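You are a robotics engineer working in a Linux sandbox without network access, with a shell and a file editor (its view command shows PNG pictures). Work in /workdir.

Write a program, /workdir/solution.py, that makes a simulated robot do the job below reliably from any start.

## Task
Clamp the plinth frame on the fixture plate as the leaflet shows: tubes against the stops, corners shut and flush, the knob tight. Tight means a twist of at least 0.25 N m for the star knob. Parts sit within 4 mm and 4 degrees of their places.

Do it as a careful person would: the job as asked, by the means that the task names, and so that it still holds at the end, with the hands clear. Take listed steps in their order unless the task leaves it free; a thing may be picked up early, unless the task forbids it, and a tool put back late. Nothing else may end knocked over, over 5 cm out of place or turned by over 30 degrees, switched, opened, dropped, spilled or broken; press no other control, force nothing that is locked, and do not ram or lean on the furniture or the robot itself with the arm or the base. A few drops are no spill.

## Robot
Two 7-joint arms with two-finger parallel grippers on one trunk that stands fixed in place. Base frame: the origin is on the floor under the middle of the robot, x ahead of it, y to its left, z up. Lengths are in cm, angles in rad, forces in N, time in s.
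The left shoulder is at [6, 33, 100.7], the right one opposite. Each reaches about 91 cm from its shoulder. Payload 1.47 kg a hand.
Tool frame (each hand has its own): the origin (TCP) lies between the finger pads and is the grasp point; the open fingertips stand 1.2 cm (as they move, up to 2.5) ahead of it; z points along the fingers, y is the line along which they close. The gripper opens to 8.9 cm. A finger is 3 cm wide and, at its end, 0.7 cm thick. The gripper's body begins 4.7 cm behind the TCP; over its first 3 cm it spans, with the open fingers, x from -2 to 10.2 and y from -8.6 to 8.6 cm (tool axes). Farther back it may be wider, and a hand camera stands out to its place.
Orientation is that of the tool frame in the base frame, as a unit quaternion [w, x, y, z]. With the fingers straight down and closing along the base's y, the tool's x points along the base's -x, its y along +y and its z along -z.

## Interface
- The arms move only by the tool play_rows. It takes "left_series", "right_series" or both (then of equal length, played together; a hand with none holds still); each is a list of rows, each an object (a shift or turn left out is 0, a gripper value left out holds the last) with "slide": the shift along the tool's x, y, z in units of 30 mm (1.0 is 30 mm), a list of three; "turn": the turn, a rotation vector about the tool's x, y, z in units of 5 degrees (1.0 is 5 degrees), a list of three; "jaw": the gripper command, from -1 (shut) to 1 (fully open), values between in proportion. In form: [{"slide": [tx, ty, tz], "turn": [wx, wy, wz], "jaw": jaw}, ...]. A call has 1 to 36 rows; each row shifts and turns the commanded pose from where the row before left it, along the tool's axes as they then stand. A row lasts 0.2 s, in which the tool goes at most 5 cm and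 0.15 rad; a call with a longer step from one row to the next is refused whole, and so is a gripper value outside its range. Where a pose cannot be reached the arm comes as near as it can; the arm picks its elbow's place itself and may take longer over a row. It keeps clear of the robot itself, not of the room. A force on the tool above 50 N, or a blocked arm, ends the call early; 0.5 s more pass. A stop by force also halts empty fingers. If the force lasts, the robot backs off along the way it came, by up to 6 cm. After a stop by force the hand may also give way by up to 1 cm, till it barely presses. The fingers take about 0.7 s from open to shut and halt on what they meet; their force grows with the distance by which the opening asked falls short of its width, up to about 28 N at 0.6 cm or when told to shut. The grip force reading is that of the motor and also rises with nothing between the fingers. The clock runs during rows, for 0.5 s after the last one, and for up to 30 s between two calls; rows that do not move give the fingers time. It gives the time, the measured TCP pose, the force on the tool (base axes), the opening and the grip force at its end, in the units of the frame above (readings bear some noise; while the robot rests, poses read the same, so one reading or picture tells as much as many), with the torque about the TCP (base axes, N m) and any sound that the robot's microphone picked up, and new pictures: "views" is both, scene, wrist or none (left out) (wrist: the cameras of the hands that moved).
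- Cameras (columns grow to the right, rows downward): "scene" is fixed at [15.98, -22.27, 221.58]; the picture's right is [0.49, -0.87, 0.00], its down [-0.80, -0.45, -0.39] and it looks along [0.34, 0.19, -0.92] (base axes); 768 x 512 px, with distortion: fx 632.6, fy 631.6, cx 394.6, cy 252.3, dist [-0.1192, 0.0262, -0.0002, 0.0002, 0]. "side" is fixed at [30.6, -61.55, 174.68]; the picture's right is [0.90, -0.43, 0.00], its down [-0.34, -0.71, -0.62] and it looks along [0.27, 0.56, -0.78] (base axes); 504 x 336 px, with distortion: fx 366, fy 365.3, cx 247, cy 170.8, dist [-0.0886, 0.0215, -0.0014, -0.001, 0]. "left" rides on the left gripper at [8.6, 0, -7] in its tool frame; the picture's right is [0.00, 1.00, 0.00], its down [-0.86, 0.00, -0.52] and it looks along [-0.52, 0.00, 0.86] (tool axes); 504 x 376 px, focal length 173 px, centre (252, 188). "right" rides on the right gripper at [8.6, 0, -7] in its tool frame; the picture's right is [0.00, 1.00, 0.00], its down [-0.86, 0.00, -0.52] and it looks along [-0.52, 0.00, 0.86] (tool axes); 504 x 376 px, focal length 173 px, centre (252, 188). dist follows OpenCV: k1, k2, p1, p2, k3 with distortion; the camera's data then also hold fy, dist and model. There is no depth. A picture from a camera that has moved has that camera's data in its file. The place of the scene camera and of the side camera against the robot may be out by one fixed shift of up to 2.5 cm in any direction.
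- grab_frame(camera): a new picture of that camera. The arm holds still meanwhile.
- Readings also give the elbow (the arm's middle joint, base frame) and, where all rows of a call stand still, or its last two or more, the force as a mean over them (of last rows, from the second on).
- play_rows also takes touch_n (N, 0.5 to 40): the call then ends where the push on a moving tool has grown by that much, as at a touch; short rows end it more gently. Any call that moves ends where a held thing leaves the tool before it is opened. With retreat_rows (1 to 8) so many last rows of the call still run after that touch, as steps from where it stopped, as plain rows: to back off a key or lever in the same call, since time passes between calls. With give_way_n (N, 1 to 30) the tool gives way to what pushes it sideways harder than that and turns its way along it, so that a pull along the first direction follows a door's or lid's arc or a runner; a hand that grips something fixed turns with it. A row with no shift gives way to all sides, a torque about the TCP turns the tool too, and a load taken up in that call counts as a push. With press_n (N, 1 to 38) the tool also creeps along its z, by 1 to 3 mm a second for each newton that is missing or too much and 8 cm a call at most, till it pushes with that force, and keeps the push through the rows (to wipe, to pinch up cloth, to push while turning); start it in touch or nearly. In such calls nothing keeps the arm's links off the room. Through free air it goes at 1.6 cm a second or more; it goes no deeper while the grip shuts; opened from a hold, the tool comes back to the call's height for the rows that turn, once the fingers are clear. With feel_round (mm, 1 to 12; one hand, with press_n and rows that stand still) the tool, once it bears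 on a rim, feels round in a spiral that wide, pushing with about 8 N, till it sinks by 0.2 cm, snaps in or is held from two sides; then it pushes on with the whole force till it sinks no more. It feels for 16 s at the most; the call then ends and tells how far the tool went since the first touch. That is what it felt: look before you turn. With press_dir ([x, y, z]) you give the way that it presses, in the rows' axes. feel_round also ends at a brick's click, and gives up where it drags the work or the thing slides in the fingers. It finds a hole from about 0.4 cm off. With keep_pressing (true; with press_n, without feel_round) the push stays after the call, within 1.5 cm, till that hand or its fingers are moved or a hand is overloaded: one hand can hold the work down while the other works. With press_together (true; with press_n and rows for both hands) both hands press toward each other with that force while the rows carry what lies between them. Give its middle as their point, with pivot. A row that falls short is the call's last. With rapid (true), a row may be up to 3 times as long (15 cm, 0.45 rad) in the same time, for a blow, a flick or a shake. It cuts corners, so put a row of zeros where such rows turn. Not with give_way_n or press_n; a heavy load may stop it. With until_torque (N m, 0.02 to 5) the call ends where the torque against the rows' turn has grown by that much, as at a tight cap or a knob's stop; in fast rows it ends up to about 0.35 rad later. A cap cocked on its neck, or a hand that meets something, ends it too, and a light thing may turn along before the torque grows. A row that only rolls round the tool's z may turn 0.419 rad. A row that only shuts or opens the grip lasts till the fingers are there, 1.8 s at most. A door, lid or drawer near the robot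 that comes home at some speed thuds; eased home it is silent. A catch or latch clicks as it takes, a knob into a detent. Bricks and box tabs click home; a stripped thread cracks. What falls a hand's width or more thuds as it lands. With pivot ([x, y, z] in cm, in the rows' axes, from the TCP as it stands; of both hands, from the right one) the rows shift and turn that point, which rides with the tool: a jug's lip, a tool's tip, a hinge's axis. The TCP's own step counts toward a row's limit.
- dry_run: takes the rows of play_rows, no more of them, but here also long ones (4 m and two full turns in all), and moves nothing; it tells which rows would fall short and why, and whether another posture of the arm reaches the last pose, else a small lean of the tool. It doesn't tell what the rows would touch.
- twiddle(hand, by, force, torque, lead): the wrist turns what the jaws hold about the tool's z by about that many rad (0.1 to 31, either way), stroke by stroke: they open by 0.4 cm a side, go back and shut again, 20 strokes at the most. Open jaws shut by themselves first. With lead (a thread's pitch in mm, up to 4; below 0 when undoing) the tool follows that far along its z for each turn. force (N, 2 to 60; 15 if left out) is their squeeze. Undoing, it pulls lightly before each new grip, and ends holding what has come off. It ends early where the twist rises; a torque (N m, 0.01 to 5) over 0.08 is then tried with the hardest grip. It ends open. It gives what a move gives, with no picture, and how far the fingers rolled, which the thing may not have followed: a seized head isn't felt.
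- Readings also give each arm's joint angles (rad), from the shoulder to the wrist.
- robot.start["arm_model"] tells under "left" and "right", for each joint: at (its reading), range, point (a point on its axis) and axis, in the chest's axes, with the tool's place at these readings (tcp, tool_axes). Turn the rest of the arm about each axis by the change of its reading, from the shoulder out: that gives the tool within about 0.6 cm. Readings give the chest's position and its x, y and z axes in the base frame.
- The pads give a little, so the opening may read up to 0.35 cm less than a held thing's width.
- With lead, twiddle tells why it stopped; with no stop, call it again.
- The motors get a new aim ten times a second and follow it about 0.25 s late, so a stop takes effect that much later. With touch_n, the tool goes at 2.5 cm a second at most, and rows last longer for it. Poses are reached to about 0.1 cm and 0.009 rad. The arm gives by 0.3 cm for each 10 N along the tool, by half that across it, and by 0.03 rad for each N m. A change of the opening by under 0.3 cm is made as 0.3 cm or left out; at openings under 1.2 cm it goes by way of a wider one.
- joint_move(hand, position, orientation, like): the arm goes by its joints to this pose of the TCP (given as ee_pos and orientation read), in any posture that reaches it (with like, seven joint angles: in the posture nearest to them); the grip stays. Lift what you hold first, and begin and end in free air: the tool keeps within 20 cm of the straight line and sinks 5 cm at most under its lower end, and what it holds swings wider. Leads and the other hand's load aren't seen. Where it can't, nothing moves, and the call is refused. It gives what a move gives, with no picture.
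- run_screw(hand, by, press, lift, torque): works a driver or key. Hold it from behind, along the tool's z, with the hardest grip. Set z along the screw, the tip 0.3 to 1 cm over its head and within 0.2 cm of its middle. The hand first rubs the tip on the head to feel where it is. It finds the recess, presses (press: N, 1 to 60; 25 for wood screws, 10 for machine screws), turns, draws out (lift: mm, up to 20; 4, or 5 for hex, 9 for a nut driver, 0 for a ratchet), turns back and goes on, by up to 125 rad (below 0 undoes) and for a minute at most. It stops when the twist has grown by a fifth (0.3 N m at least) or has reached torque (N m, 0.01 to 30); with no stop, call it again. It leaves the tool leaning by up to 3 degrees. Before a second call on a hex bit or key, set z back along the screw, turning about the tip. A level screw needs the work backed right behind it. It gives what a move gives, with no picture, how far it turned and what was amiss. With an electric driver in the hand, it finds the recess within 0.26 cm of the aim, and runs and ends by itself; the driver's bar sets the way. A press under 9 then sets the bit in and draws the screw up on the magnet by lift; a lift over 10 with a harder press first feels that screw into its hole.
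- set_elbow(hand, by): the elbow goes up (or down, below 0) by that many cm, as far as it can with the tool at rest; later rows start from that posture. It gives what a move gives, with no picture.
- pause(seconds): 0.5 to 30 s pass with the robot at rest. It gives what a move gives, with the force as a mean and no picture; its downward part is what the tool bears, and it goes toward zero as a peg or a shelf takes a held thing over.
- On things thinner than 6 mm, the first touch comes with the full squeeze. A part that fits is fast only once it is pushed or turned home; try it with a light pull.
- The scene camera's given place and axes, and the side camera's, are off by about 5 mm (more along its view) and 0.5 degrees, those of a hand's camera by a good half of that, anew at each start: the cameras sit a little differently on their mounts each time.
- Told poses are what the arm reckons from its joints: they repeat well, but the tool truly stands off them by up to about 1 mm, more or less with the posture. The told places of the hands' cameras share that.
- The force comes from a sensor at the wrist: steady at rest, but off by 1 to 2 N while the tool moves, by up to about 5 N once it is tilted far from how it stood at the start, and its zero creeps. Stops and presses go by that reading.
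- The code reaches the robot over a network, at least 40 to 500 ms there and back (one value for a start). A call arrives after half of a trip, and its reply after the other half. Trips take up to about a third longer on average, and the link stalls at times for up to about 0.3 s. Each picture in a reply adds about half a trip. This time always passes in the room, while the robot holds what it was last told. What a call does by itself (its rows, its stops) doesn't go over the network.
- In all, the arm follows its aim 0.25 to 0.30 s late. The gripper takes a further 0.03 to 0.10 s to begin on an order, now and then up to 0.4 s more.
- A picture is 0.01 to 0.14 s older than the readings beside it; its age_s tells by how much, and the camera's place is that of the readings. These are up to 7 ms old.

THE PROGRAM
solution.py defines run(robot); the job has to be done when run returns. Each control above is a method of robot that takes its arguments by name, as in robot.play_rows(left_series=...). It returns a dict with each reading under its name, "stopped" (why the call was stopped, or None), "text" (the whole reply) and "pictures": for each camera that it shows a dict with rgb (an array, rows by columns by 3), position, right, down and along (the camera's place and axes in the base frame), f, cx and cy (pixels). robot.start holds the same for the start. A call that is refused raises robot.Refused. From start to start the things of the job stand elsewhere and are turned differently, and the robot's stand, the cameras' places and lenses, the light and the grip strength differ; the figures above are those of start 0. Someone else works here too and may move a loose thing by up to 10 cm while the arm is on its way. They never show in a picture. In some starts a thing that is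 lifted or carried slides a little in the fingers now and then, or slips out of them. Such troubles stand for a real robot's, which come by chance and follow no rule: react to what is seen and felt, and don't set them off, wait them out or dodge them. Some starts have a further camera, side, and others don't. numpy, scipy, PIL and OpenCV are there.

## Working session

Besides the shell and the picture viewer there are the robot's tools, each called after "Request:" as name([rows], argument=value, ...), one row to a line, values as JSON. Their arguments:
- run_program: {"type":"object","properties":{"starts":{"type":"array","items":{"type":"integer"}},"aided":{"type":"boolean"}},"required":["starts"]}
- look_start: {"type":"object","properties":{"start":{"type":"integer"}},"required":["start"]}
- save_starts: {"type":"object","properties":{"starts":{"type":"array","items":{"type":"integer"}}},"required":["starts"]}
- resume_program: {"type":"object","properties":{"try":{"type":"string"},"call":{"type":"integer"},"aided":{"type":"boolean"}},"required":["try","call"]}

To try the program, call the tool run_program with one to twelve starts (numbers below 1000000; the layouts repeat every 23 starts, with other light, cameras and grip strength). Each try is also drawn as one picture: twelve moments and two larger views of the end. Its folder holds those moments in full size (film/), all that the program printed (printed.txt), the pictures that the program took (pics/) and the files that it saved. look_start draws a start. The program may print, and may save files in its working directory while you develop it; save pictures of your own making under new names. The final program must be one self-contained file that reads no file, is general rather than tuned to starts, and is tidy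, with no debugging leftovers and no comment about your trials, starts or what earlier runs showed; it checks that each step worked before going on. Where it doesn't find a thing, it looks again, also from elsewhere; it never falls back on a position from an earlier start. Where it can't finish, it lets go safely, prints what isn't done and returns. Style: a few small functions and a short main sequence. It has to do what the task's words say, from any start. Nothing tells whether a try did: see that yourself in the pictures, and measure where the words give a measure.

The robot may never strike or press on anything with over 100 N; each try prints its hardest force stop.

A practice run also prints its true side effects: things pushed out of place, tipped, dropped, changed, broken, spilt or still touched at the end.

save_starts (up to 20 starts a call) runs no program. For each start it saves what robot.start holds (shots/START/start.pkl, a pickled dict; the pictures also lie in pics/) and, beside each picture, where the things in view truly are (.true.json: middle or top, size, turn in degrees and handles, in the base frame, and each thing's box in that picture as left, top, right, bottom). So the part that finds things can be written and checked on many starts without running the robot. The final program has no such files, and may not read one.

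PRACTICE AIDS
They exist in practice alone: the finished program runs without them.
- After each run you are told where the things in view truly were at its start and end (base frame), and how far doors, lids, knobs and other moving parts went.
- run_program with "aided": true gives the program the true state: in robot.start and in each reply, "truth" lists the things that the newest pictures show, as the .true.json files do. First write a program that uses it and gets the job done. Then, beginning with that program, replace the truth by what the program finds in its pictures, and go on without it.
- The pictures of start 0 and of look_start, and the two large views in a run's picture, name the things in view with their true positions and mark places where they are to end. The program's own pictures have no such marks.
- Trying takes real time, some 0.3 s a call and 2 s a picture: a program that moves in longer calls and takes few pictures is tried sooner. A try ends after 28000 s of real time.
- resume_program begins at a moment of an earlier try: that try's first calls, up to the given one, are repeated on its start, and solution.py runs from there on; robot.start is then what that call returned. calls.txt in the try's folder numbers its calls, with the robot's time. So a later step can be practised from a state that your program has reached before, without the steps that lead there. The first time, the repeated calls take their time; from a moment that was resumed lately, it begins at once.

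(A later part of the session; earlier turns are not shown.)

```bash
cd /workdir && cat dev.py lp.py t_stock.py t_plan.py; ls runs/015_start0 | head -30; cat shots/*/pics/000_scene.true.json 2>/dev/null | head -5; ls shots | head -30; ls shots/0 shots/0/*
```

```text
import glob,pickle,json,numpy as np,cv2,time
np.set_printoptions(suppress=True,precision=2,linewidth=200)
def src(*names):
    return ''.join(open(f).read() for f in sorted(glob.glob('/workdir/src/*.py')) if not names or f.split('/')[-1][0] in names)
def loadsrc(g,*names):
    open('/tmp/cat_src.py','w').write(src(*names)); exec(compile(src(*names),'/tmp/cat_src.py','exec'),g)
def survey(s,g):
    d=glob.glob(f'/workdir/runs/00[78]_start{s}')[0]; V={}; T={}
    for a in 'LR':
        for i in range(6):
            pic,truth,p,R=pickle.load(open(f'{d}/{a}{i}.pkl','rb'))
            tool=np.eye(4); tool[:3,:3]=R; tool[:3,3]=p
            V[f'{a}{i}']=g['View'](pic,tool,8.87,np.zeros(6))
            for t in truth: T[(t['name'],tuple(t['centre']))]=t
    return V,list(T.values())
def ready(s,g):
    V,T=survey(s,g); cal=pickle.load(open('/workdir/v/cal.pkl','rb'))[s]
    for n,v in V.items(): v.set_mount(cal[n[0]][1]); v.sort_colours(cal[n[0]][2])
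    return V,T,cal['L'][0]
def truth_part(t,g):
    K={k.name:k for k in (g['LONG'],g['SHORT'],g['BAR'],g['STOP'],g['KNOB'])}; K['square stop rack']=g['RACK']; K['leaflet']=g['LEAFLET']
    k=K.get(t['name']); pose=g['pose']
    if k is None: return None
    c=np.array(t['centre'],float); y=t['yaw']
    if k is g['LEAFLET']: return g['Part'](k,pose((c[0],c[1],74),y+90)@pose((-9.65,0,0)))
    if k is g['BAR']: y+=90
    return g['Part'](k,pose(c,y,t['tilt'] if t['tilt']>60 else 0)@pose((0,0,-k.height/2)))
from dev import *
def loadview(f,g):
    d=pickle.load(open(f,'rb')); pic=dict(d['pic']); pic['rgb']=cv2.imdecode(pic['rgb'],1)[...,::-1].copy()
    v=g['View'](pic,d['tool'],d['opening'],d['mount'])
    if d['wood'] is not None: v.sort_colours(d['wood'])
    return v,d
if __name__=='__main__':
    import sys
    out,cols,sc=sys.argv[1],int(sys.argv[2]),float(sys.argv[3]); ims=[]
    for f in sys.argv[4:]:
        im=cv2.imdecode(pickle.load(open(f,'rb'))['pic']['rgb'],1); im=cv2.resize(im,None,fx=sc,fy=sc,interpolation=cv2.INTER_CUBIC if sc>1 else cv2.INTER_AREA)
        cv2.putText(im,f[5:-4][:48],(3,12),0,0.4,(0,255,255),1); ims.append(im)
    while len(ims)%cols: ims.append(ims[0]*0)
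    cv2.imwrite(out,np.vstack([np.hstack(ims[i:i+cols]) for i in range(0,len(ims),cols)]))
from dev import *
import sys
loadsrc(globals(),'a','b','c','d','e')
def cen(p): return apply(p.pose,UP*p.kind.height/2)
for s in map(int,sys.argv[1:]):
    V,T,plate=ready(s,globals()); t0=time.time()
    views=[V[a+str(i)] for a in 'LR' for i in range(4)]
    TP=[p for p in (truth_part(t,globals()) for t in T) if p]
    b=Bench(plate); b.take_stock(views); line=[]
    for r in b.fixtures+b.loose:
        tp=[p for p in TP if p.kind is r.kind and p.upright==r.upright]
        p=min(tp,key=lambda p:np.linalg.norm(cen(r)-cen(p))) if tp else None
        e=np.linalg.norm(cen(r)-cen(p)) if p else 99
        ax=(lambda q: yaw_of(q.pose) if q.upright else np.degrees(np.arctan2(q.pose[1,2],q.pose[0,2])))
        a=0 if p is None or (r.kind is STOP and r.upright) else wrap(ax(r)-ax(p),{RACK:90,STOP:360}.get(r.kind,r.kind.period))
        line.append('%s %.2f/%.2f/%.0f'%(r.kind.name[:3],r.score,e,a))
    print(s,len(b.loose),' '.join(line),'%.1fs'%(time.time()-t0),flush=True)
    H=b.heights(); im=cv2.applyColorMap(np.clip((H-74)*28,0,255).astype(np.uint8),cv2.COLORMAP_TURBO); im[~b.top&(H==74)]=0
    im[(b.clutter>74)&(np.indices(H.shape).sum(0)%4==0)]=255
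    cv2.imwrite(f'v/h{s}.png',im[::-1,::-1][:,60:])
    pickle.dump(([(p.kind.name,p.pose) for p in b.fixtures],[(p.kind.name,p.pose) for p in b.loose],b.clutter,b.top,plate),open(f'v/bench{s}.pkl','wb'))
from dev import *
import sys
loadsrc(globals(),'a','b','c','d','e','f','g')
K={k.name:k for k in (LONG,SHORT,BAR,STOP,KNOB,RACK,LEAFLET)}
class H:
    def __init__(s,n): s.name=n; s.side=1 if n=='left' else -1
hands=[H('left'),H('right')]
GOALS=[(STOP,pose((7.5,7.5,-2))),(STOP,pose((7.5,-7.5,-2))),(STOP,pose((2.5,12.5,-2))),(STOP,pose((2.5,-12.5,-2))),(LONG,pose((5.25,0,0),90)),(SHORT,pose((.1,10.25,0))),(SHORT,pose((.1,-10.25,0))),(LONG,pose((-5.05,0,0),90)),(BAR,pose((0,0,2))),(KNOB,pose((0,0,4.05)))]
def load(s):
    fx,lo,cl,top,plate=pickle.load(open(f'v/bench{s}.pkl','rb'))
    b=Bench(plate); b.fixtures=[Part(K[n],p) for n,p in fx]; b.loose=[Part(K[n],p) for n,p in lo]; b.clutter=cl; b.top=top
    return b
def desc(c):
    a,e=c.start@c.grasp.pose,c.end@c.grasp.held
    return '%s w%.1f pick %s h%.0f t%.0f -> %s h%.0f t%.0f'%(c.hand.name[0],c.grasp.width,np.round(a[:2,3]),*angles_of(a)[:2],np.round(e[:2,3]),*angles_of(e)[:2])
import collections; S=collections.namedtuple('S','kind place')
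CL={4:(-.5,0,0),5:(-.5,-.5,0),6:(-.5,.5,0),7:(-.5,0,0)}
if __name__=='__main__':
  for s in map(int,sys.argv[1:]):
    b=load(s); t0=time.time()
    for n,(k,g) in enumerate(GOALS):
        g0=g; g=b.plate.pose@g
        for it in range(4):
            opts=[(plan(b,hands,p,g,np.array(CL.get(n,(0,0,0)))),p) for p in b.loose if p.kind is k]
            if not opts: print(s,k.name,'missing'); break
            c,p=min(opts,key=lambda o:o[0].cost); cost,fin=c.cost,c.final
            if cost>=NO_WAY: print(s,k.name,'NO WAY',p.pose[:3,3]); b.loose.remove(p); b.done.append(S(k,g0)); break
            if cost>5 or not fin or it: print(s,k.name,'' if p.upright else 'lying','%.1f'%cost,desc(c),'' if fin else 'STAGE' if c.grasp.width else 'DRAG')
            p.pose=c.end
            if fin: b.loose.remove(p); b.done.append(S(k,g0)); break
    print(s,'time %.1f'%(time.time()-t0),flush=True)
001_l_get_bearings.sweep.pkl
002_l_get_bearings.sweep.pkl
003_l_get_bearings.sweep.pkl
004_l_get_bearings.sweep.pkl
005_l_get_bearings.sweep.pkl
006_l_get_bearings.pkl
007_l_get_bearings.pkl
008_r_get_bearings.sweep.pkl
009_r_get_bearings.sweep.pkl
010_r_get_bearings.sweep.pkl
011_r_get_bearings.sweep.pkl
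012_r_get_bearings.sweep.pkl
013_r_get_bearings.pkl
014_r_get_bearings.pkl
015_r_fit.take.approach.sight.pkl
016_r_fit.take.approach.sight.pkl
017_r_fit.pkl
018_r_fit.inspect.inspect.pkl
019_r_fit.take.approach.sight.pkl
020_r_fit.take.approach.sight.pkl
021_l_survey.sweep.pkl
022_l_survey.sweep.pkl
023_l_survey.sweep.pkl
024_l_survey.sweep.pkl
025_l_survey.sweep.pkl
026_r_survey.sweep.pkl
027_r_survey.sweep.pkl
028_r_survey.sweep.pkl
029_r_survey.sweep.pkl
030_r_survey.sweep.pkl
{"time_s": 0.0, "things": [{"name": "locating stop", "centre": [61.4, -11.2, 76.5], "size": [2.5, 2.5, 5.0], "yaw": 46.0, "tilt": 0, "foot_top_z": [74.0, 79.0], "box": [437, 307, 448, 321]}, {"name": "locating stop", "centre": [72.0, -22.8, 76.9], "size": [2.5, 2.5, 5.0], "yaw": -95.0, "tilt": 0, "foot_top_z": [74.4, 79.4], "box": [500, 291, 513, 305]}, {"name": "locating stop", "centre": [65.9, -27.9, 76.9], "size": [2.5, 2.5, 5.0], "yaw": -95.0, "tilt": 0, "foot_top_z": [74.4, 79.4], "box": [508, 323, 521, 337]}, {"name": "locating stop", "centre": [84.1, -29.3, 76.5], "size": [2.5, 2.5, 5.0], "yaw": 5.0, "tilt": 0, "foot_top_z": [74.0, 79.0], "box": [545, 264, 558, 278]}, {"name": "long tube", "centre": [56.8, 27.3, 75.0], "size": [22.4, 2.0, 2.0], "yaw": 5.0, "tilt": 0, "foot_top_z": [74.0, 76.0], "box": [270, 220, 320, 301]}, {"name": "short tube", "centre": [57.0, 40.8, 75.0], "size": [8.3, 2.0, 2.0], "yaw": -171.0, "tilt": 0, "foot_top_z": [74.0, 76.0]}, {"name": "short tube", "centre": [83.6, 33.7, 75.0], "size": [8.3, 2.0, 2.0], "yaw": -162.0, "tilt": 0, "foot_top_z": [74.0, 76.0], "box": [322, 151, 337, 182]}, {"name": "long tube", "centre": [59.7, 35.3, 75.0], "size": [22.4, 2.0, 2.0], "yaw": -5.0, "tilt": 0, "foot_top_z": [74.0, 76.0], "box": [274, 199, 306, 244]}, {"name": "clamp bar",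 "centre": [63.1, -34.0, 74.6], "size": [2.5, 12.8, 1.2], "yaw": 88.0, "tilt": 0, "foot_top_z": [74.0, 75.2], "box": [513, 330, 547, 382]}, {"name": "star knob", "centre": [54.1, -14.8, 75.3], "size": [4.2, 3.8, 2.7], "yaw": 35.0, "tilt": 0, "foot_top_z": [74.0, 76.7], "box": [433, 339, 450, 357]}, {"name": "push cap", "centre": [55.5, 47.5, 74.8], "size": [1.8, 1.8, 1.6], "yaw": -90.0, "tilt": 0, "foot_top_z": [74.0, 75.6]}, {"name": "ball handle", "centre": [61.5, 47.0, 76.5], "size": [3.3, 3.3, 5.0], "yaw": -90.0, "tilt": 0, "foot_top_z": [74.0, 79.0]}, {"name": "angle stop", "centre": [68.5, 46.0, 76.5], "size": [1.6, 1.6, 4.2], "yaw": -90.0, "tilt": 0, "foot_top_z": [74.4, 78.6], "box": [254, 181, 263, 191]}, {"name": "bending lever", "centre": [60.7, 53.5, 76.2], "size": [17.7, 3.0, 4.4], "yaw": 0.0, "tilt": 0, "foot_top_z": [74.0, 78.4], "box": [206, 173, 244, 206]}, {"name": "tall stop", "centre": [73.5, 46.0, 77.3], "size": [2.4, 2.4, 5.8], "yaw": -90.0, "tilt": 0, "foot_top_z": [74.4, 80.2], "box": [263, 162, 274, 178]}, {"name": "short stop rack", "centre": [71.0, 46.0, 75.0], "size": [4.4, 9.4, 2.0], "yaw": -90.0, "tilt": 0, "foot_top_z": [74.0, 76.0], "box": [248, 166, 283, 202]}]}{"time_s": 0.0, "things": [{"name": "locating stop", "centre": [69.1, -21.0, 76.9], "size": [2.5, 2.5, 5.0], "yaw": -90.0, "tilt": 0, "foot_top_z": [74.4, 79.4], "box": [509, 335, 525, 352]}, {"name": "locating stop", "centre": [61.5, -14.7, 76.5], "size": [2.5, 2.5, 5.0], "yaw": -34.0, "tilt": 0, "foot_top_z": [74.0, 79.0], "box": [459, 342, 473, 361]}, {"name": "locating stop", "centre": [69.1, -26.6, 76.9], "size": [2.5, 2.5, 5.0], "yaw": -90.0, "tilt": 0, "foot_top_z": [74.4, 79.4], "box": [532, 353, 549, 371]}, {"name": "locating stop", "centre": [80.9, -26.6, 76.5], "size": [2.5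, 2.5, 5.0], "yaw": 33.0, "tilt": 0, "foot_top_z": [74.0, 79.0], "box": [567, 310, 584, 330]}, {"name": "long tube", "centre": [60.9, 25.8, 75.0], "size": [22.4, 2.0, 2.0], "yaw": -6.0, "tilt": 0, "foot_top_z": [74.0, 76.0], "box": [269, 201, 359, 270]}, {"name": "short tube", "centre": [54.5, 37.8, 75.0], "size": [8.3, 2.0, 2.0], "yaw": 8.0, "tilt": 0, "foot_top_z": [74.0, 76.0], "box": [246, 204, 273, 238]}, {"name": "short tube", "centre": [82.1, 33.8, 75.0], "size": [8.3, 2.0, 2.0], "yaw": -127.0, "tilt": 0, "foot_top_z": [74.0, 76.0], "box": [351, 139, 365, 173]}, {"name": "long tube", "centre": [64.9, 33.2, 75.0], "size": [22.4, 2.0, 2.0], "yaw": -2.0, "tilt": 0, "foot_top_z": [74.0, 76.0], "box": [263, 170, 346, 240]}, {"name": "clamp bar", "centre": [43.8, -11.5, 74.6], "size": [2.5, 12.8, 1.2], "yaw": 3.0, "tilt": 0, "foot_top_z": [74.0, 75.2], "box": [359, 385, 421, 440]}, {"name": "star knob", "centre": [51.9, -11.1, 75.3], "size": [4.2, 3.8, 2.7], "yaw": 61.0, "tilt": 0, "foot_top_z": [74.0, 76.7], "box": [406, 366, 428, 388]}, {"name": "push cap", "centre": [55.5, 47.5, 74.8], "size": [1.8, 1.8, 1.6], "yaw": -90.0, "tilt": 0, "foot_top_z": [74.0, 75.6]}, {"name": "ball handle", "centre": [61.5, 47.0, 76.5], "size": [3.3, 3.3, 5.0], "yaw": -90.0, "tilt": 0, "foot_top_z": [74.0, 79.0], "box": [243, 165, 259, 185]}]}{"time_s": 0.0, "things": [{"name": "locating stop", "centre": [72.4, -11.4, 76.5], "size": [2.5, 2.5, 5.0], "yaw": 7.0, "tilt": 0, "foot_top_z": [74.0, 79.0], "box": [481, 190, 496, 210]}, {"name": "locating stop", "centre": [83.9, -19.1, 76.5], "size": [2.5, 2.5, 5.0], "yaw": 21.0, "tilt": 0, "foot_top_z": [74.0, 79.0], "box": [522, 142, 537, 163]}, {"name": "locating stop", "centre": [62.7, -26.2, 76.5], "size": [2.5, 2.5, 5.0], "yaw": -106.0, "tilt":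 0, "foot_top_z": [74.0, 79.0], "box": [557, 244, 573, 263]}, {"name": "locating stop", "centre": [76.7, -34.2, 75.2], "size": [2.5, 2.5, 5.0], "yaw": 180.0, "tilt": 90, "foot_top_z": [73.6, 76.9], "box": [589, 189, 617, 202]}, {"name": "long tube", "centre": [47.5, 25.2, 75.0], "size": [22.4, 2.0, 2.0], "yaw": -177.0, "tilt": 0, "foot_top_z": [74.0, 76.0], "box": [270, 252, 294, 372]}, {"name": "short tube", "centre": [44.7, 40.1, 75.0], "size": [8.3, 2.0, 2.0], "yaw": 9.0, "tilt": 0, "foot_top_z": [74.0, 76.0], "box": [194, 329, 209, 340]}, {"name": "short tube", "centre": [76.9, 40.6, 75.0], "size": [8.3, 2.0, 2.0], "yaw": -4.0, "tilt": 0, "foot_top_z": [74.0, 76.0], "box": [220, 144, 242, 185]}, {"name": "long tube", "centre": [65.9, 32.4, 75.0], "size": [22.4, 2.0, 2.0], "yaw": 5.0, "tilt": 0, "foot_top_z": [74.0, 76.0], "box": [257, 164, 272, 208]}, {"name": "clamp bar", "centre": [58.2, -13.4, 74.6], "size": [2.5, 12.8, 1.2], "yaw": -64.0, "tilt": 0, "foot_top_z": [74.0, 75.2], "box": [475, 242, 515, 308]}, {"name": "star knob", "centre": [45.7, -13.0, 75.3], "size": [4.2, 3.8, 2.7], "yaw": -169.0, "tilt": 0, "foot_top_z": [74.0, 76.7], "box": [479, 325, 502, 349]}, {"name": "push cap", "centre": [55.5, 47.5, 74.8], "size": [1.8, 1.8, 1.6], "yaw": -90.0, "tilt": 0, "foot_top_z": [74.0, 75.6]}, {"name": "ball handle", "centre": [61.5, 47.0, 76.5], "size": [3.3, 3.3, 5.0], "yaw": -90.0, "tilt": 0, "foot_top_z": [74.0, 79.0], "box": [178, 217, 190, 229]}]}{"time_s": 0.0, "things": [{"name": "locating stop", "centre": [74.5, -8.7, 75.2], "size": [2.5, 2.5, 5.0], "yaw": -26.0, "tilt": 90, "foot_top_z": [73.6, 76.9], "box": [406, 205, 424, 216]}, {"name": "locating stop", "centre": [85.3, -20.2, 76.5], "size": [2.5, 2.5, 5.0], "yaw": -135.0, "tilt": 0, "foot_top_z": [74.0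, 79.0], "box": [445, 164, 454, 178]}, {"name": "locating stop", "centre": [67.5, -30.1, 76.5], "size": [2.5, 2.5, 5.0], "yaw": 45.0, "tilt": 0, "foot_top_z": [74.0, 79.0], "box": [489, 217, 500, 230]}, {"name": "locating stop", "centre": [84.1, -28.5, 76.5], "size": [2.5, 2.5, 5.0], "yaw": -143.0, "tilt": 0, "foot_top_z": [74.0, 79.0], "box": [473, 165, 483, 178]}, {"name": "long tube", "centre": [41.2, 18.7, 75.0], "size": [22.4, 2.0, 2.0], "yaw": -138.0, "tilt": 0, "foot_top_z": [74.0, 76.0], "box": [309, 322, 363, 369]}, {"name": "short tube", "centre": [54.7, 40.4, 75.0], "size": [8.3, 2.0, 2.0], "yaw": 12.0, "tilt": 0, "foot_top_z": [74.0, 76.0], "box": [241, 283, 248, 301]}, {"name": "short tube", "centre": [73.0, 35.7, 75.0], "size": [8.3, 2.0, 2.0], "yaw": 2.0, "tilt": 0, "foot_top_z": [74.0, 76.0], "box": [258, 220, 269, 249]}, {"name": "long tube", "centre": [65.2, 27.8, 75.0], "size": [22.4, 2.0, 2.0], "yaw": -22.0, "tilt": 0, "foot_top_z": [74.0, 76.0], "box": [287, 219, 308, 259]}, {"name": "clamp bar", "centre": [54.6, -12.3, 74.6], "size": [2.5, 12.8, 1.2], "yaw": -112.0, "tilt": 0, "foot_top_z": [74.0, 75.2], "box": [428, 254, 448, 300]}, {"name": "star knob", "centre": [53.5, -23.7, 75.3], "size": [4.2, 3.8, 2.7], "yaw": -8.0, "tilt": 0, "foot_top_z": [74.0, 76.7], "box": [472, 266, 487, 282]}]}{"time_s": 0.0, "things": [{"name": "locating stop", "centre": [67.6, -12.9, 76.9], "size": [2.5, 2.5, 5.0], "yaw": -93.0, "tilt": 0, "foot_top_z": [74.4, 79.4], "box": [436, 297, 450, 313]}, {"name": "locating stop", "centre": [73.2, -13.2, 76.9], "size": [2.5, 2.5, 5.0], "yaw": -93.0, "tilt": 0, "foot_top_z": [74.4, 79.4], "box": [451, 277, 465, 294]}, {"name": "locating stop", "centre": [68.6, -33.9, 76.5], "size": [2.5, 2.5, 5.0], "yaw": 6.0, "tilt": 0, "foot_top_z":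 [74.0, 79.0], "box": [525, 349, 540, 365]}, {"name": "locating stop", "centre": [71.9, -24.6, 76.5], "size": [2.5, 2.5, 5.0], "yaw":< truncated 22073 characters > "yaw": -86.0, "tilt": 0, "foot_top_z": [74.0, 75.2], "box": [445, 299, 473, 359]}, {"name": "star knob", "centre": [42.3, -18.3, 75.3], "size": [4.2, 3.8, 2.7], "yaw": -75.0, "tilt": 0, "foot_top_z": [74.0, 76.7], "box": [447, 429, 463, 444]}, {"name": "square stop rack", "centre": [69.0, -23.1, 75.2], "size": [10.0, 10.0, 2.4], "yaw": -97.0, "tilt": 0, "foot_top_z": [74.0, 76.4], "box": [487, 287, 551, 352]}]}{"time_s": 0.0, "things": [{"name": "locating stop", "centre": [69.2, -20.7, 76.9], "size": [2.5, 2.5, 5.0], "yaw": -90.0, "tilt": 0, "foot_top_z": [74.4, 79.4], "box": [553, 173, 572, 194]}, {"name": "locating stop", "centre": [73.0, -12.6, 76.5], "size": [2.5, 2.5, 5.0], "yaw": 92.0, "tilt": 0, "foot_top_z": [74.0, 79.0], "box": [503, 173, 520, 196]}, {"name": "locating stop", "centre": [69.2, -26.3, 76.9], "size": [2.5, 2.5, 5.0], "yaw": -90.0, "tilt": 0, "foot_top_z": [74.4, 79.4], "box": [581, 162, 599, 183]}, {"name": "locating stop", "centre": [80.2, -21.8, 76.5], "size": [2.5, 2.5, 5.0], "yaw": -83.0, "tilt": 0, "foot_top_z": [74.0, 79.0], "box": [529, 123, 546, 146]}, {"name": "long tube", "centre": [49.8, 26.1, 75.0], "size": [22.4, 2.0, 2.0], "yaw": -176.0, "tilt": 0, "foot_top_z": [74.0, 76.0], "box": [323, 334, 369, 429]}, {"name": "short tube", "centre": [54.7, 40.5, 75.0], "size": [8.3, 2.0, 2.0], "yaw": -58.0, "tilt": 0, "foot_top_z": [74.0, 76.0], "box": [241, 381, 285, 433]}, {"name": "short tube", "centre": [78.4, 39.5, 75.0], "size": [8.3, 2.0, 2.0], "yaw": 175.0, "tilt": 0, "foot_top_z": [74.0, 76.0], "box": [210, 250, 234, 300]}, {"name": "long tube", "centre": [66.4, 31.2, 75.0], "size":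 [22.4, 2.0, 2.0], "yaw": 0.0, "tilt": 0, "foot_top_z": [74.0, 76.0], "box": [263, 257, 323, 384]}, {"name": "clamp bar", "centre": [48.8, -19.6, 74.6], "size": [2.5, 12.8, 1.2], "yaw": -163.0, "tilt": 0, "foot_top_z": [74.0, 75.2], "box": [578, 264, 641, 324]}, {"name": "star knob", "centre": [56.9, -19.2, 75.3], "size": [4.2, 3.8, 2.7], "yaw": -127.0, "tilt": 0, "foot_top_z": [74.0, 76.7], "box": [574, 238, 600, 263]}]}{"time_s": 0.0, "things": [{"name": "locating stop", "centre": [69.2, -15.7, 76.9], "size": [2.5, 2.5, 5.0], "yaw": -90.0, "tilt": 0, "foot_top_z": [74.4, 79.4], "box": [487, 281, 499, 295]}, {"name": "locating stop", "centre": [85.2, -21.7, 76.5], "size": [2.5, 2.5, 5.0], "yaw": -52.0, "tilt": 0, "foot_top_z": [74.0, 79.0], "box": [525, 236, 536, 251]}, {"name": "locating stop", "centre": [69.2, -21.3, 76.9], "size": [2.5, 2.5, 5.0], "yaw": -90.0, "tilt": 0, "foot_top_z": [74.4, 79.4], "box": [508, 287, 520, 301]}, {"name": "locating stop", "centre": [73.6, -29.2, 75.2], "size": [2.5, 2.5, 5.0], "yaw": -1.0, "tilt": 90, "foot_top_z": [73.6, 76.9], "box": [536, 286, 557, 300]}, {"name": "long tube", "centre": [56.0, 28.8, 75.0], "size": [22.4, 2.0, 2.0], "yaw": 171.0, "tilt": 0, "foot_top_z": [74.0, 76.0], "box": [287, 248, 336, 324]}, {"name": "short tube", "centre": [65.1, 44.7, 75.0], "size": [8.3, 2.0, 2.0], "yaw": 10.0, "tilt": 0, "foot_top_z": [74.0, 76.0], "box": [264, 222, 280, 253]}, {"name": "short tube", "centre": [84.4, 45.0, 75.0], "size": [8.3, 2.0, 2.0], "yaw": -82.0, "tilt": 0, "foot_top_z": [74.0, 76.0], "box": [284, 173, 314, 186]}, {"name": "long tube", "centre": [66.6, 37.7, 75.0], "size": [22.4, 2.0, 2.0], "yaw": -3.0, "tilt": 0, "foot_top_z": [74.0, 76.0], "box": [276, 205, 320, 279]}, {"name": "clamp bar", "centre": [53.1, -16.8, 74.6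], "size": [2.5, 12.8, 1.2], "yaw": 151.0, "tilt": 0, "foot_top_z": [74.0, 75.2], "box": [457, 329, 500, 373]}, {"name": "star knob", "centre": [61.5, -12.8, 75.3], "size": [4.2, 3.8, 2.7], "yaw": 72.0, "tilt": 0, "foot_top_z": [74.0, 76.7], "box": [465, 305, 480, 322]}, {"name": "push cap", "centre": [55.5, 52.5, 74.8], "size": [1.8, 1.8, 1.6], "yaw": -90.0, "tilt": 0, "foot_top_z": [74.0, 75.6], "box": [229, 257, 236, 265]}, {"name": "bending lever", "centre": [60.7, 58.5, 76.2], "size": [17.7, 3.0, 4.4], "yaw": 0.0, "tilt": 0, "foot_top_z": [74.0, 78.4], "box": [201, 209, 239, 268]}, {"name": "ball handle", "centre": [61.5, 52.0, 76.5], "size": [3.3, 3.3, 5.0], "yaw": -90.0, "tilt": 0, "foot_top_z": [74.0, 79.0], "box": [235, 231, 248, 246]}, {"name": "angle stop", "centre": [68.5, 51.0, 76.5], "size": [1.6, 1.6, 4.2], "yaw": -90.0, "tilt": 0, "foot_top_z": [74.4, 78.6], "box": [251, 212, 259, 222]}]}{"time_s": 0.0, "things": [{"name": "locating stop", "centre": [69.2, -20.7, 76.9], "size": [2.5, 2.5, 5.0], "yaw": -90.0, "tilt": 0, "foot_top_z": [74.4, 79.4], "box": [443, 132, 456, 147]}, {"name": "locating stop", "centre": [69.1, -11.4, 76.5], "size": [2.5, 2.5, 5.0], "yaw": -22.0, "tilt": 0, "foot_top_z": [74.0, 79.0], "box": [424, 168, 436, 183]}, {"name": "locating stop", "centre": [69.2, -26.3, 76.9], "size": [2.5, 2.5, 5.0], "yaw": -90.0, "tilt": 0, "foot_top_z": [74.4, 79.4], "box": [455, 112, 468, 127]}, {"name": "locating stop", "centre": [82.8, -32.2, 76.5], "size": [2.5, 2.5, 5.0], "yaw": 129.0, "tilt": 0, "foot_top_z": [74.0, 79.0], "box": [415, 63, 427, 82]}, {"name": "long tube", "centre": [62.8, 24.0, 75.0], "size": [22.4, 2.0, 2.0], "yaw": 6.0, "tilt": 0, "foot_top_z": [74.0, 76.0], "box": [326, 307, 426, 356]}, {"name": "short tube", "centre": [48.5,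 38.6, 75.0], "size": [8.3, 2.0, 2.0], "yaw": -16.0, "tilt": 0, "foot_top_z": [74.0, 76.0], "box": [384, 406, 418, 442]}, {"name": "short tube", "centre": [90.6, 36.5, 75.0], "size": [8.3, 2.0, 2.0], "yaw": 38.0, "tilt": 0, "foot_top_z": [74.0, 76.0], "box": [217, 311, 257, 325]}, {"name": "long tube", "centre": [64.4, 31.1, 75.0], "size": [22.4, 2.0, 2.0], "yaw": 4.0, "tilt": 0, "foot_top_z": [74.0, 76.0], "box": [304, 329, 402, 383]}, {"name": "clamp bar", "centre": [55.1, -25.9, 74.6], "size": [2.5, 12.8, 1.2], "yaw": 25.0, "tilt": 0, "foot_top_z": [74.0, 75.2], "box": [505, 127, 520, 183]}, {"name": "star knob", "centre": [45.4, -13.8, 75.3], "size": [4.2, 3.8, 2.7], "yaw": 20.0, "tilt": 0, "foot_top_z": [74.0, 76.7], "box": [519, 210, 538, 229]}, {"name": "push cap", "centre": [55.5, 47.5, 74.8], "size": [1.8, 1.8, 1.6], "yaw": -90.0, "tilt": 0, "foot_top_z": [74.0, 75.6], "box": [347, 439, 356, 449]}, {"name": "ball handle", "centre": [61.5, 47.0, 76.5], "size": [3.3, 3.3, 5.0], "yaw": -90.0, "tilt": 0, "foot_top_z": [74.0, 79.0], "box": [318, 423, 335, 439]}, {"name": "angle stop", "centre": [68.5, 46.0, 76.5], "size": [1.6, 1.6, 4.2], "yaw": -90.0, "tilt": 0, "foot_top_z": [74.4, 78.6], "box": [295, 405, 305, 415]}, {"name": "tall stop", "centre": [73.5, 46.0, 77.3], "size": [2.4, 2.4, 5.8], "yaw": -90.0, "tilt": 0, "foot_top_z": [74.4, 80.2], "box": [271, 391, 287, 406]}, {"name": "short stop rack", "centre": [71.0, 46.0, 75.0], "size": [4.4, 9.4, 2.0], "yaw": -90.0, "tilt": 0, "foot_top_z": [74.0, 76.0], "box": [267, 381, 317, 423]}, {"name": "bending lever", "centre": [60.7, 53.5, 76.2], "size": [17.7, 3.0, 4.4], "yaw": 0.0, "tilt": 0, "foot_top_z": [74.0, 78.4], "box": [277, 429, 356, 484]}]}{"time_s": 0.0, "things": [{"name": "locating stop", "centre": [69.7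, -12.3, 76.5], "size": [2.5, 2.5, 5.0], "yaw": 158.0, "tilt": 0, "foot_top_z": [74.0, 79.0], "box": [350, 330, 363, 344]}, {"name": "locating stop", "centre": [86.8, -21.5, 76.5], "size": [2.5, 2.5, 5.0], "yaw": -78.0, "tilt": 0, "foot_top_z": [74.0, 79.0], "box": [399, 409, 412, 425]}, {"name": "locating stop", "centre": [69.2, -26.3, 76.9], "size": [2.5, 2.5, 5.0], "yaw": -90.0, "tilt": 0, "foot_top_z": [74.4, 79.4], "box": [312, 387, 327, 403]}, {"name": "locating stop", "centre": [81.3, -29.9, 76.5], "size": [2.5, 2.5, 5.0], "yaw": 4.0, "tilt": 0, "foot_top_z": [74.0, 79.0], "box": [355, 431, 368, 448]}, {"name": "long tube", "centre": [62.3, 26.2, 75.0], "size": [22.4, 2.0, 2.0], "yaw": 5.0, "tilt": 0, "foot_top_z": [74.0, 76.0], "box": [368, 139, 465, 191]}, {"name": "short tube", "centre": [59.9, 39.2, 75.0], "size": [8.3, 2.0, 2.0], "yaw": 70.0, "tilt": 0, "foot_top_z": [74.0, 76.0], "box": [418, 95, 453, 127]}, {"name": "short tube", "centre": [89.3, 35.8, 75.0], "size": [8.3, 2.0, 2.0], "yaw": -34.0, "tilt": 0, "foot_top_z": [74.0, 76.0], "box": [530, 170, 558, 205]}, {"name": "long tube", "centre": [63.9, 31.4, 75.0], "size": [22.4, 2.0, 2.0], "yaw": 3.0, "tilt": 0, "foot_top_z": [74.0, 76.0], "box": [387, 121, 482, 176]}, {"name": "clamp bar", "centre": [41.2, -19.6, 74.6], "size": [2.5, 12.8, 1.2], "yaw": 62.0, "tilt": 0, "foot_top_z": [74.0, 75.2], "box": [206, 269, 247, 327]}, {"name": "star knob", "centre": [59.1, -10.7, 75.3], "size": [4.2, 3.8, 2.7], "yaw": -160.0, "tilt": 0, "foot_top_z": [74.0, 76.7], "box": [307, 294, 327, 314]}, {"name": "push cap", "centre": [55.5, 47.5, 74.8], "size": [1.8, 1.8, 1.6], "yaw": -90.0, "tilt": 0, "foot_top_z": [74.0, 75.6], "box": [433, 67, 441, 78]}, {"name": "square stop rack", "centre": [72.0, -23.5, 75.2], "size":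 [10.0, 10.0, 2.4], "yaw": -90.0, "tilt": 0, "foot_top_z": [74.0, 76.4], "box": [305, 354, 372, 422]}, {"name": "ball handle", "centre": [61.5, 47.0, 76.5], "size": [3.3, 3.3, 5.0], "yaw": -90.0, "tilt": 0, "foot_top_z": [74.0, 79.0], "box": [453, 74, 468, 93]}]}{"time_s": 0.0, "things": [{"name": "locating stop", "centre": [66.0, -12.9, 76.9], "size": [2.5, 2.5, 5.0], "yaw": -77.0, "tilt": 0, "foot_top_z": [74.4, 79.4], "box": [370, 337, 382, 348]}, {"name": "locating stop", "centre": [71.5, -11.6, 76.9], "size": [2.5, 2.5, 5.0], "yaw": -77.0, "tilt": 0, "foot_top_z": [74.4, 79.4], "box": [396, 341, 408, 354]}, {"name": "locating stop", "centre": [67.9, -25.6, 76.5], "size": [2.5, 2.5, 5.0], "yaw": -105.0, "tilt": 0, "foot_top_z": [74.0, 79.0], "box": [354, 395, 366, 409]}, {"name": "locating stop", "centre": [91.0, -23.2, 76.5], "size": [2.5, 2.5, 5.0], "yaw": 80.0, "tilt": 0, "foot_top_z": [74.0, 79.0], "box": [460, 427, 473, 443]}, {"name": "long tube", "centre": [57.6, 25.7, 75.0], "size": [22.4, 2.0, 2.0], "yaw": -7.0, "tilt": 0, "foot_top_z": [74.0, 76.0], "box": [366, 140, 456, 197]}, {"name": "short tube", "centre": [48.5, 39.2, 75.0], "size": [8.3, 2.0, 2.0], "yaw": 164.0, "tilt": 0, "foot_top_z": [74.0, 76.0], "box": [381, 88, 414, 118]}, {"name": "short tube", "centre": [81.7, 38.5, 75.0], "size": [8.3, 2.0, 2.0], "yaw": -142.0, "tilt": 0, "foot_top_z": [74.0, 76.0], "box": [509, 151, 548, 170]}, {"name": "long tube", "centre": [67.2, 32.0, 75.0], "size": [22.4, 2.0, 2.0], "yaw": 1.0, "tilt": 0, "foot_top_z": [74.0, 76.0], "box": [413, 137, 509, 183]}, {"name": "clamp bar", "centre": [44.6, -13.2, 74.6], "size": [2.5, 12.8, 1.2], "yaw": 42.0, "tilt": 0, "foot_top_z": [74.0, 75.2], "box": [272, 274, 301, 333]}, {"name": "star knob", "centre": [55.1, -20.4, 75.3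], "size": [4.2, 3.8, 2.7], "yaw": 126.0, "tilt": 0, "foot_top_z": [74.0, 76.7], "box": [305, 344, 325, 364]}, {"name": "square stop rack", "centre": [69.4, -15.0, 75.2], "size": [10.0, 10.0, 2.4], "yaw": -77.0, "tilt": 0, "foot_top_z": [74.0, 76.4], "box": [360, 330, 414, 385]}]}{"time_s": 0.0, "things": [{"name": "locating stop", "centre": [69.2, -20.7, 76.9], "size": [2.5, 2.5, 5.0], "yaw": -90.0, "tilt": 0, "foot_top_z": [74.4, 79.4], "box": [497, 284, 513, 301]}, {"name": "locating stop", "centre": [70.3, -14.7, 76.5], "size": [2.5, 2.5, 5.0], "yaw": -166.0, "tilt": 0, "foot_top_z": [74.0, 79.0], "box": [468, 272, 483, 289]}, {"name": "locating stop", "centre": [77.8, -31.6, 76.5], "size": [2.5, 2.5, 5.0], "yaw": -1.0, "tilt": 0, "foot_top_z": [74.0, 79.0], "box": [559, 259, 575, 277]}, {"name": "locating stop", "centre": [81.8, -26.8, 76.5], "size": [2.5, 2.5, 5.0], "yaw": 65.0, "tilt": 0, "foot_top_z": [74.0, 79.0], "box": [540, 235, 555, 253]}, {"name": "long tube", "centre": [53.6, 24.3, 75.0], "size": [22.4, 2.0, 2.0], "yaw": -171.0, "tilt": 0, "foot_top_z": [74.0, 76.0], "box": [240, 253, 274, 367]}, {"name": "short tube", "centre": [60.5, 40.5, 75.0], "size": [8.3, 2.0, 2.0], "yaw": -2.0, "tilt": 0, "foot_top_z": [74.0, 76.0], "box": [189, 234, 208, 263]}, {"name": "short tube", "centre": [84.7, 37.7, 75.0], "size": [8.3, 2.0, 2.0], "yaw": 125.0, "tilt": 0, "foot_top_z": [74.0, 76.0], "box": [229, 146, 271, 169]}, {"name": "long tube", "centre": [58.2, 31.9, 75.0], "size": [22.4, 2.0, 2.0], "yaw": 6.0, "tilt": 0, "foot_top_z": [74.0, 76.0], "box": [224, 223, 250, 300]}, {"name": "clamp bar", "centre": [59.6, -13.4, 74.6], "size": [2.5, 12.8, 1.2], "yaw": 134.0, "tilt": 0, "foot_top_z": [74.0, 75.2], "box": [435, 302, 476, 366]}, {"name": "star knob", "centre":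 [45.3, -18.1, 75.3], "size": [4.2, 3.8, 2.7], "yaw": 3.0, "tilt": 0, "foot_top_z": [74.0, 76.7], "box": [448, 400, 471, 424]}, {"name": "push cap", "centre": [55.5, 47.5, 74.8], "size": [1.8, 1.8, 1.6], "yaw": -90.0, "tilt": 0, "foot_top_z": [74.0, 75.6]}, {"name": "ball handle", "centre": [61.5, 47.0, 76.5], "size": [3.3, 3.3, 5.0], "yaw": -90.0, "tilt": 0, "foot_top_z": [74.0, 79.0], "box": [155, 230, 174, 242]}]}{"time_s": 0.0, "things": [{"name": "locating stop", "centre": [67.4, -22.7, 76.9], "size": [2.5, 2.5, 5.0], "yaw": -76.0, "tilt": 0, "foot_top_z": [74.4, 79.4], "box": [467, 345, 479, 357]}, {"name": "locating stop", "centre": [73.3, -11.9, 76.5], "size": [2.5, 2.5, 5.0], "yaw": -13.0, "tilt": 0, "foot_top_z": [74.0, 79.0], "box": [460, 294, 472, 306]}, {"name": "locating stop", "centre": [68.8, -28.1, 76.9], "size": [2.5, 2.5, 5.0], "yaw": -76.0, "tilt": 0, "foot_top_z": [74.4, 79.4], "box": [485, 361, 498, 373]}, {"name": "locating stop", "centre": [90.4, -19.3, 76.5], "size": [2.5, 2.5, 5.0], "yaw": 177.0, "tilt": 0, "foot_top_z": [74.0, 79.0], "box": [534, 279, 548, 292]}, {"name": "long tube", "centre": [62.2, 24.3, 75.0], "size": [22.4, 2.0, 2.0], "yaw": 5.0, "tilt": 0, "foot_top_z": [74.0, 76.0], "box": [307, 180, 382, 241]}, {"name": "short tube", "centre": [57.5, 38.2, 75.0], "size": [8.3, 2.0, 2.0], "yaw": 91.0, "tilt": 0, "foot_top_z": [74.0, 76.0], "box": [289, 163, 313, 193]}, {"name": "short tube", "centre": [92.9, 32.6, 75.0], "size": [8.3, 2.0, 2.0], "yaw": -35.0, "tilt": 0, "foot_top_z": [74.0, 76.0], "box": [409, 119, 421, 129]}, {"name": "long tube", "centre": [59.2, 31.1, 75.0], "size": [22.4, 2.0, 2.0], "yaw": -2.0, "tilt": 0, "foot_top_z": [74.0, 76.0], "box": [281, 170, 360, 222]}, {"name": "clamp bar", "centre": [53.1, -12.7, 74.6], "size":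 [2.5, 12.8, 1.2], "yaw": 74.0, "tilt": 0, "foot_top_z": [74.0, 75.2], "box": [371, 339, 425, 365]}, {"name": "star knob", "centre": [53.8, -24.7, 75.3], "size": [4.2, 3.8, 2.7], "yaw": 18.0, "tilt": 0, "foot_top_z": [74.0, 76.7], "box": [421, 384, 439, 401]}, {"name": "square stop rack", "centre": [70.8, -24.7, 75.2], "size": [10.0, 10.0, 2.4], "yaw": -76.0, "tilt": 0, "foot_top_z": [74.0, 76.4], "box": [458, 321, 518, 381]}]}0
1
10
11
12
13
14
15
16
17
18
19
2
20
21
22
3
4
5
6
7
8
9
shots/0/start.pkl

shots/0:
pics
start.pkl

shots/0/pics:
000_left.json
000_left.png
000_left.true.json
000_right.json
000_right.png
000_right.true.json
000_scene.json
000_scene.png
000_scene.true.json
000_side.json
000_side.png
000_side.true.json
```

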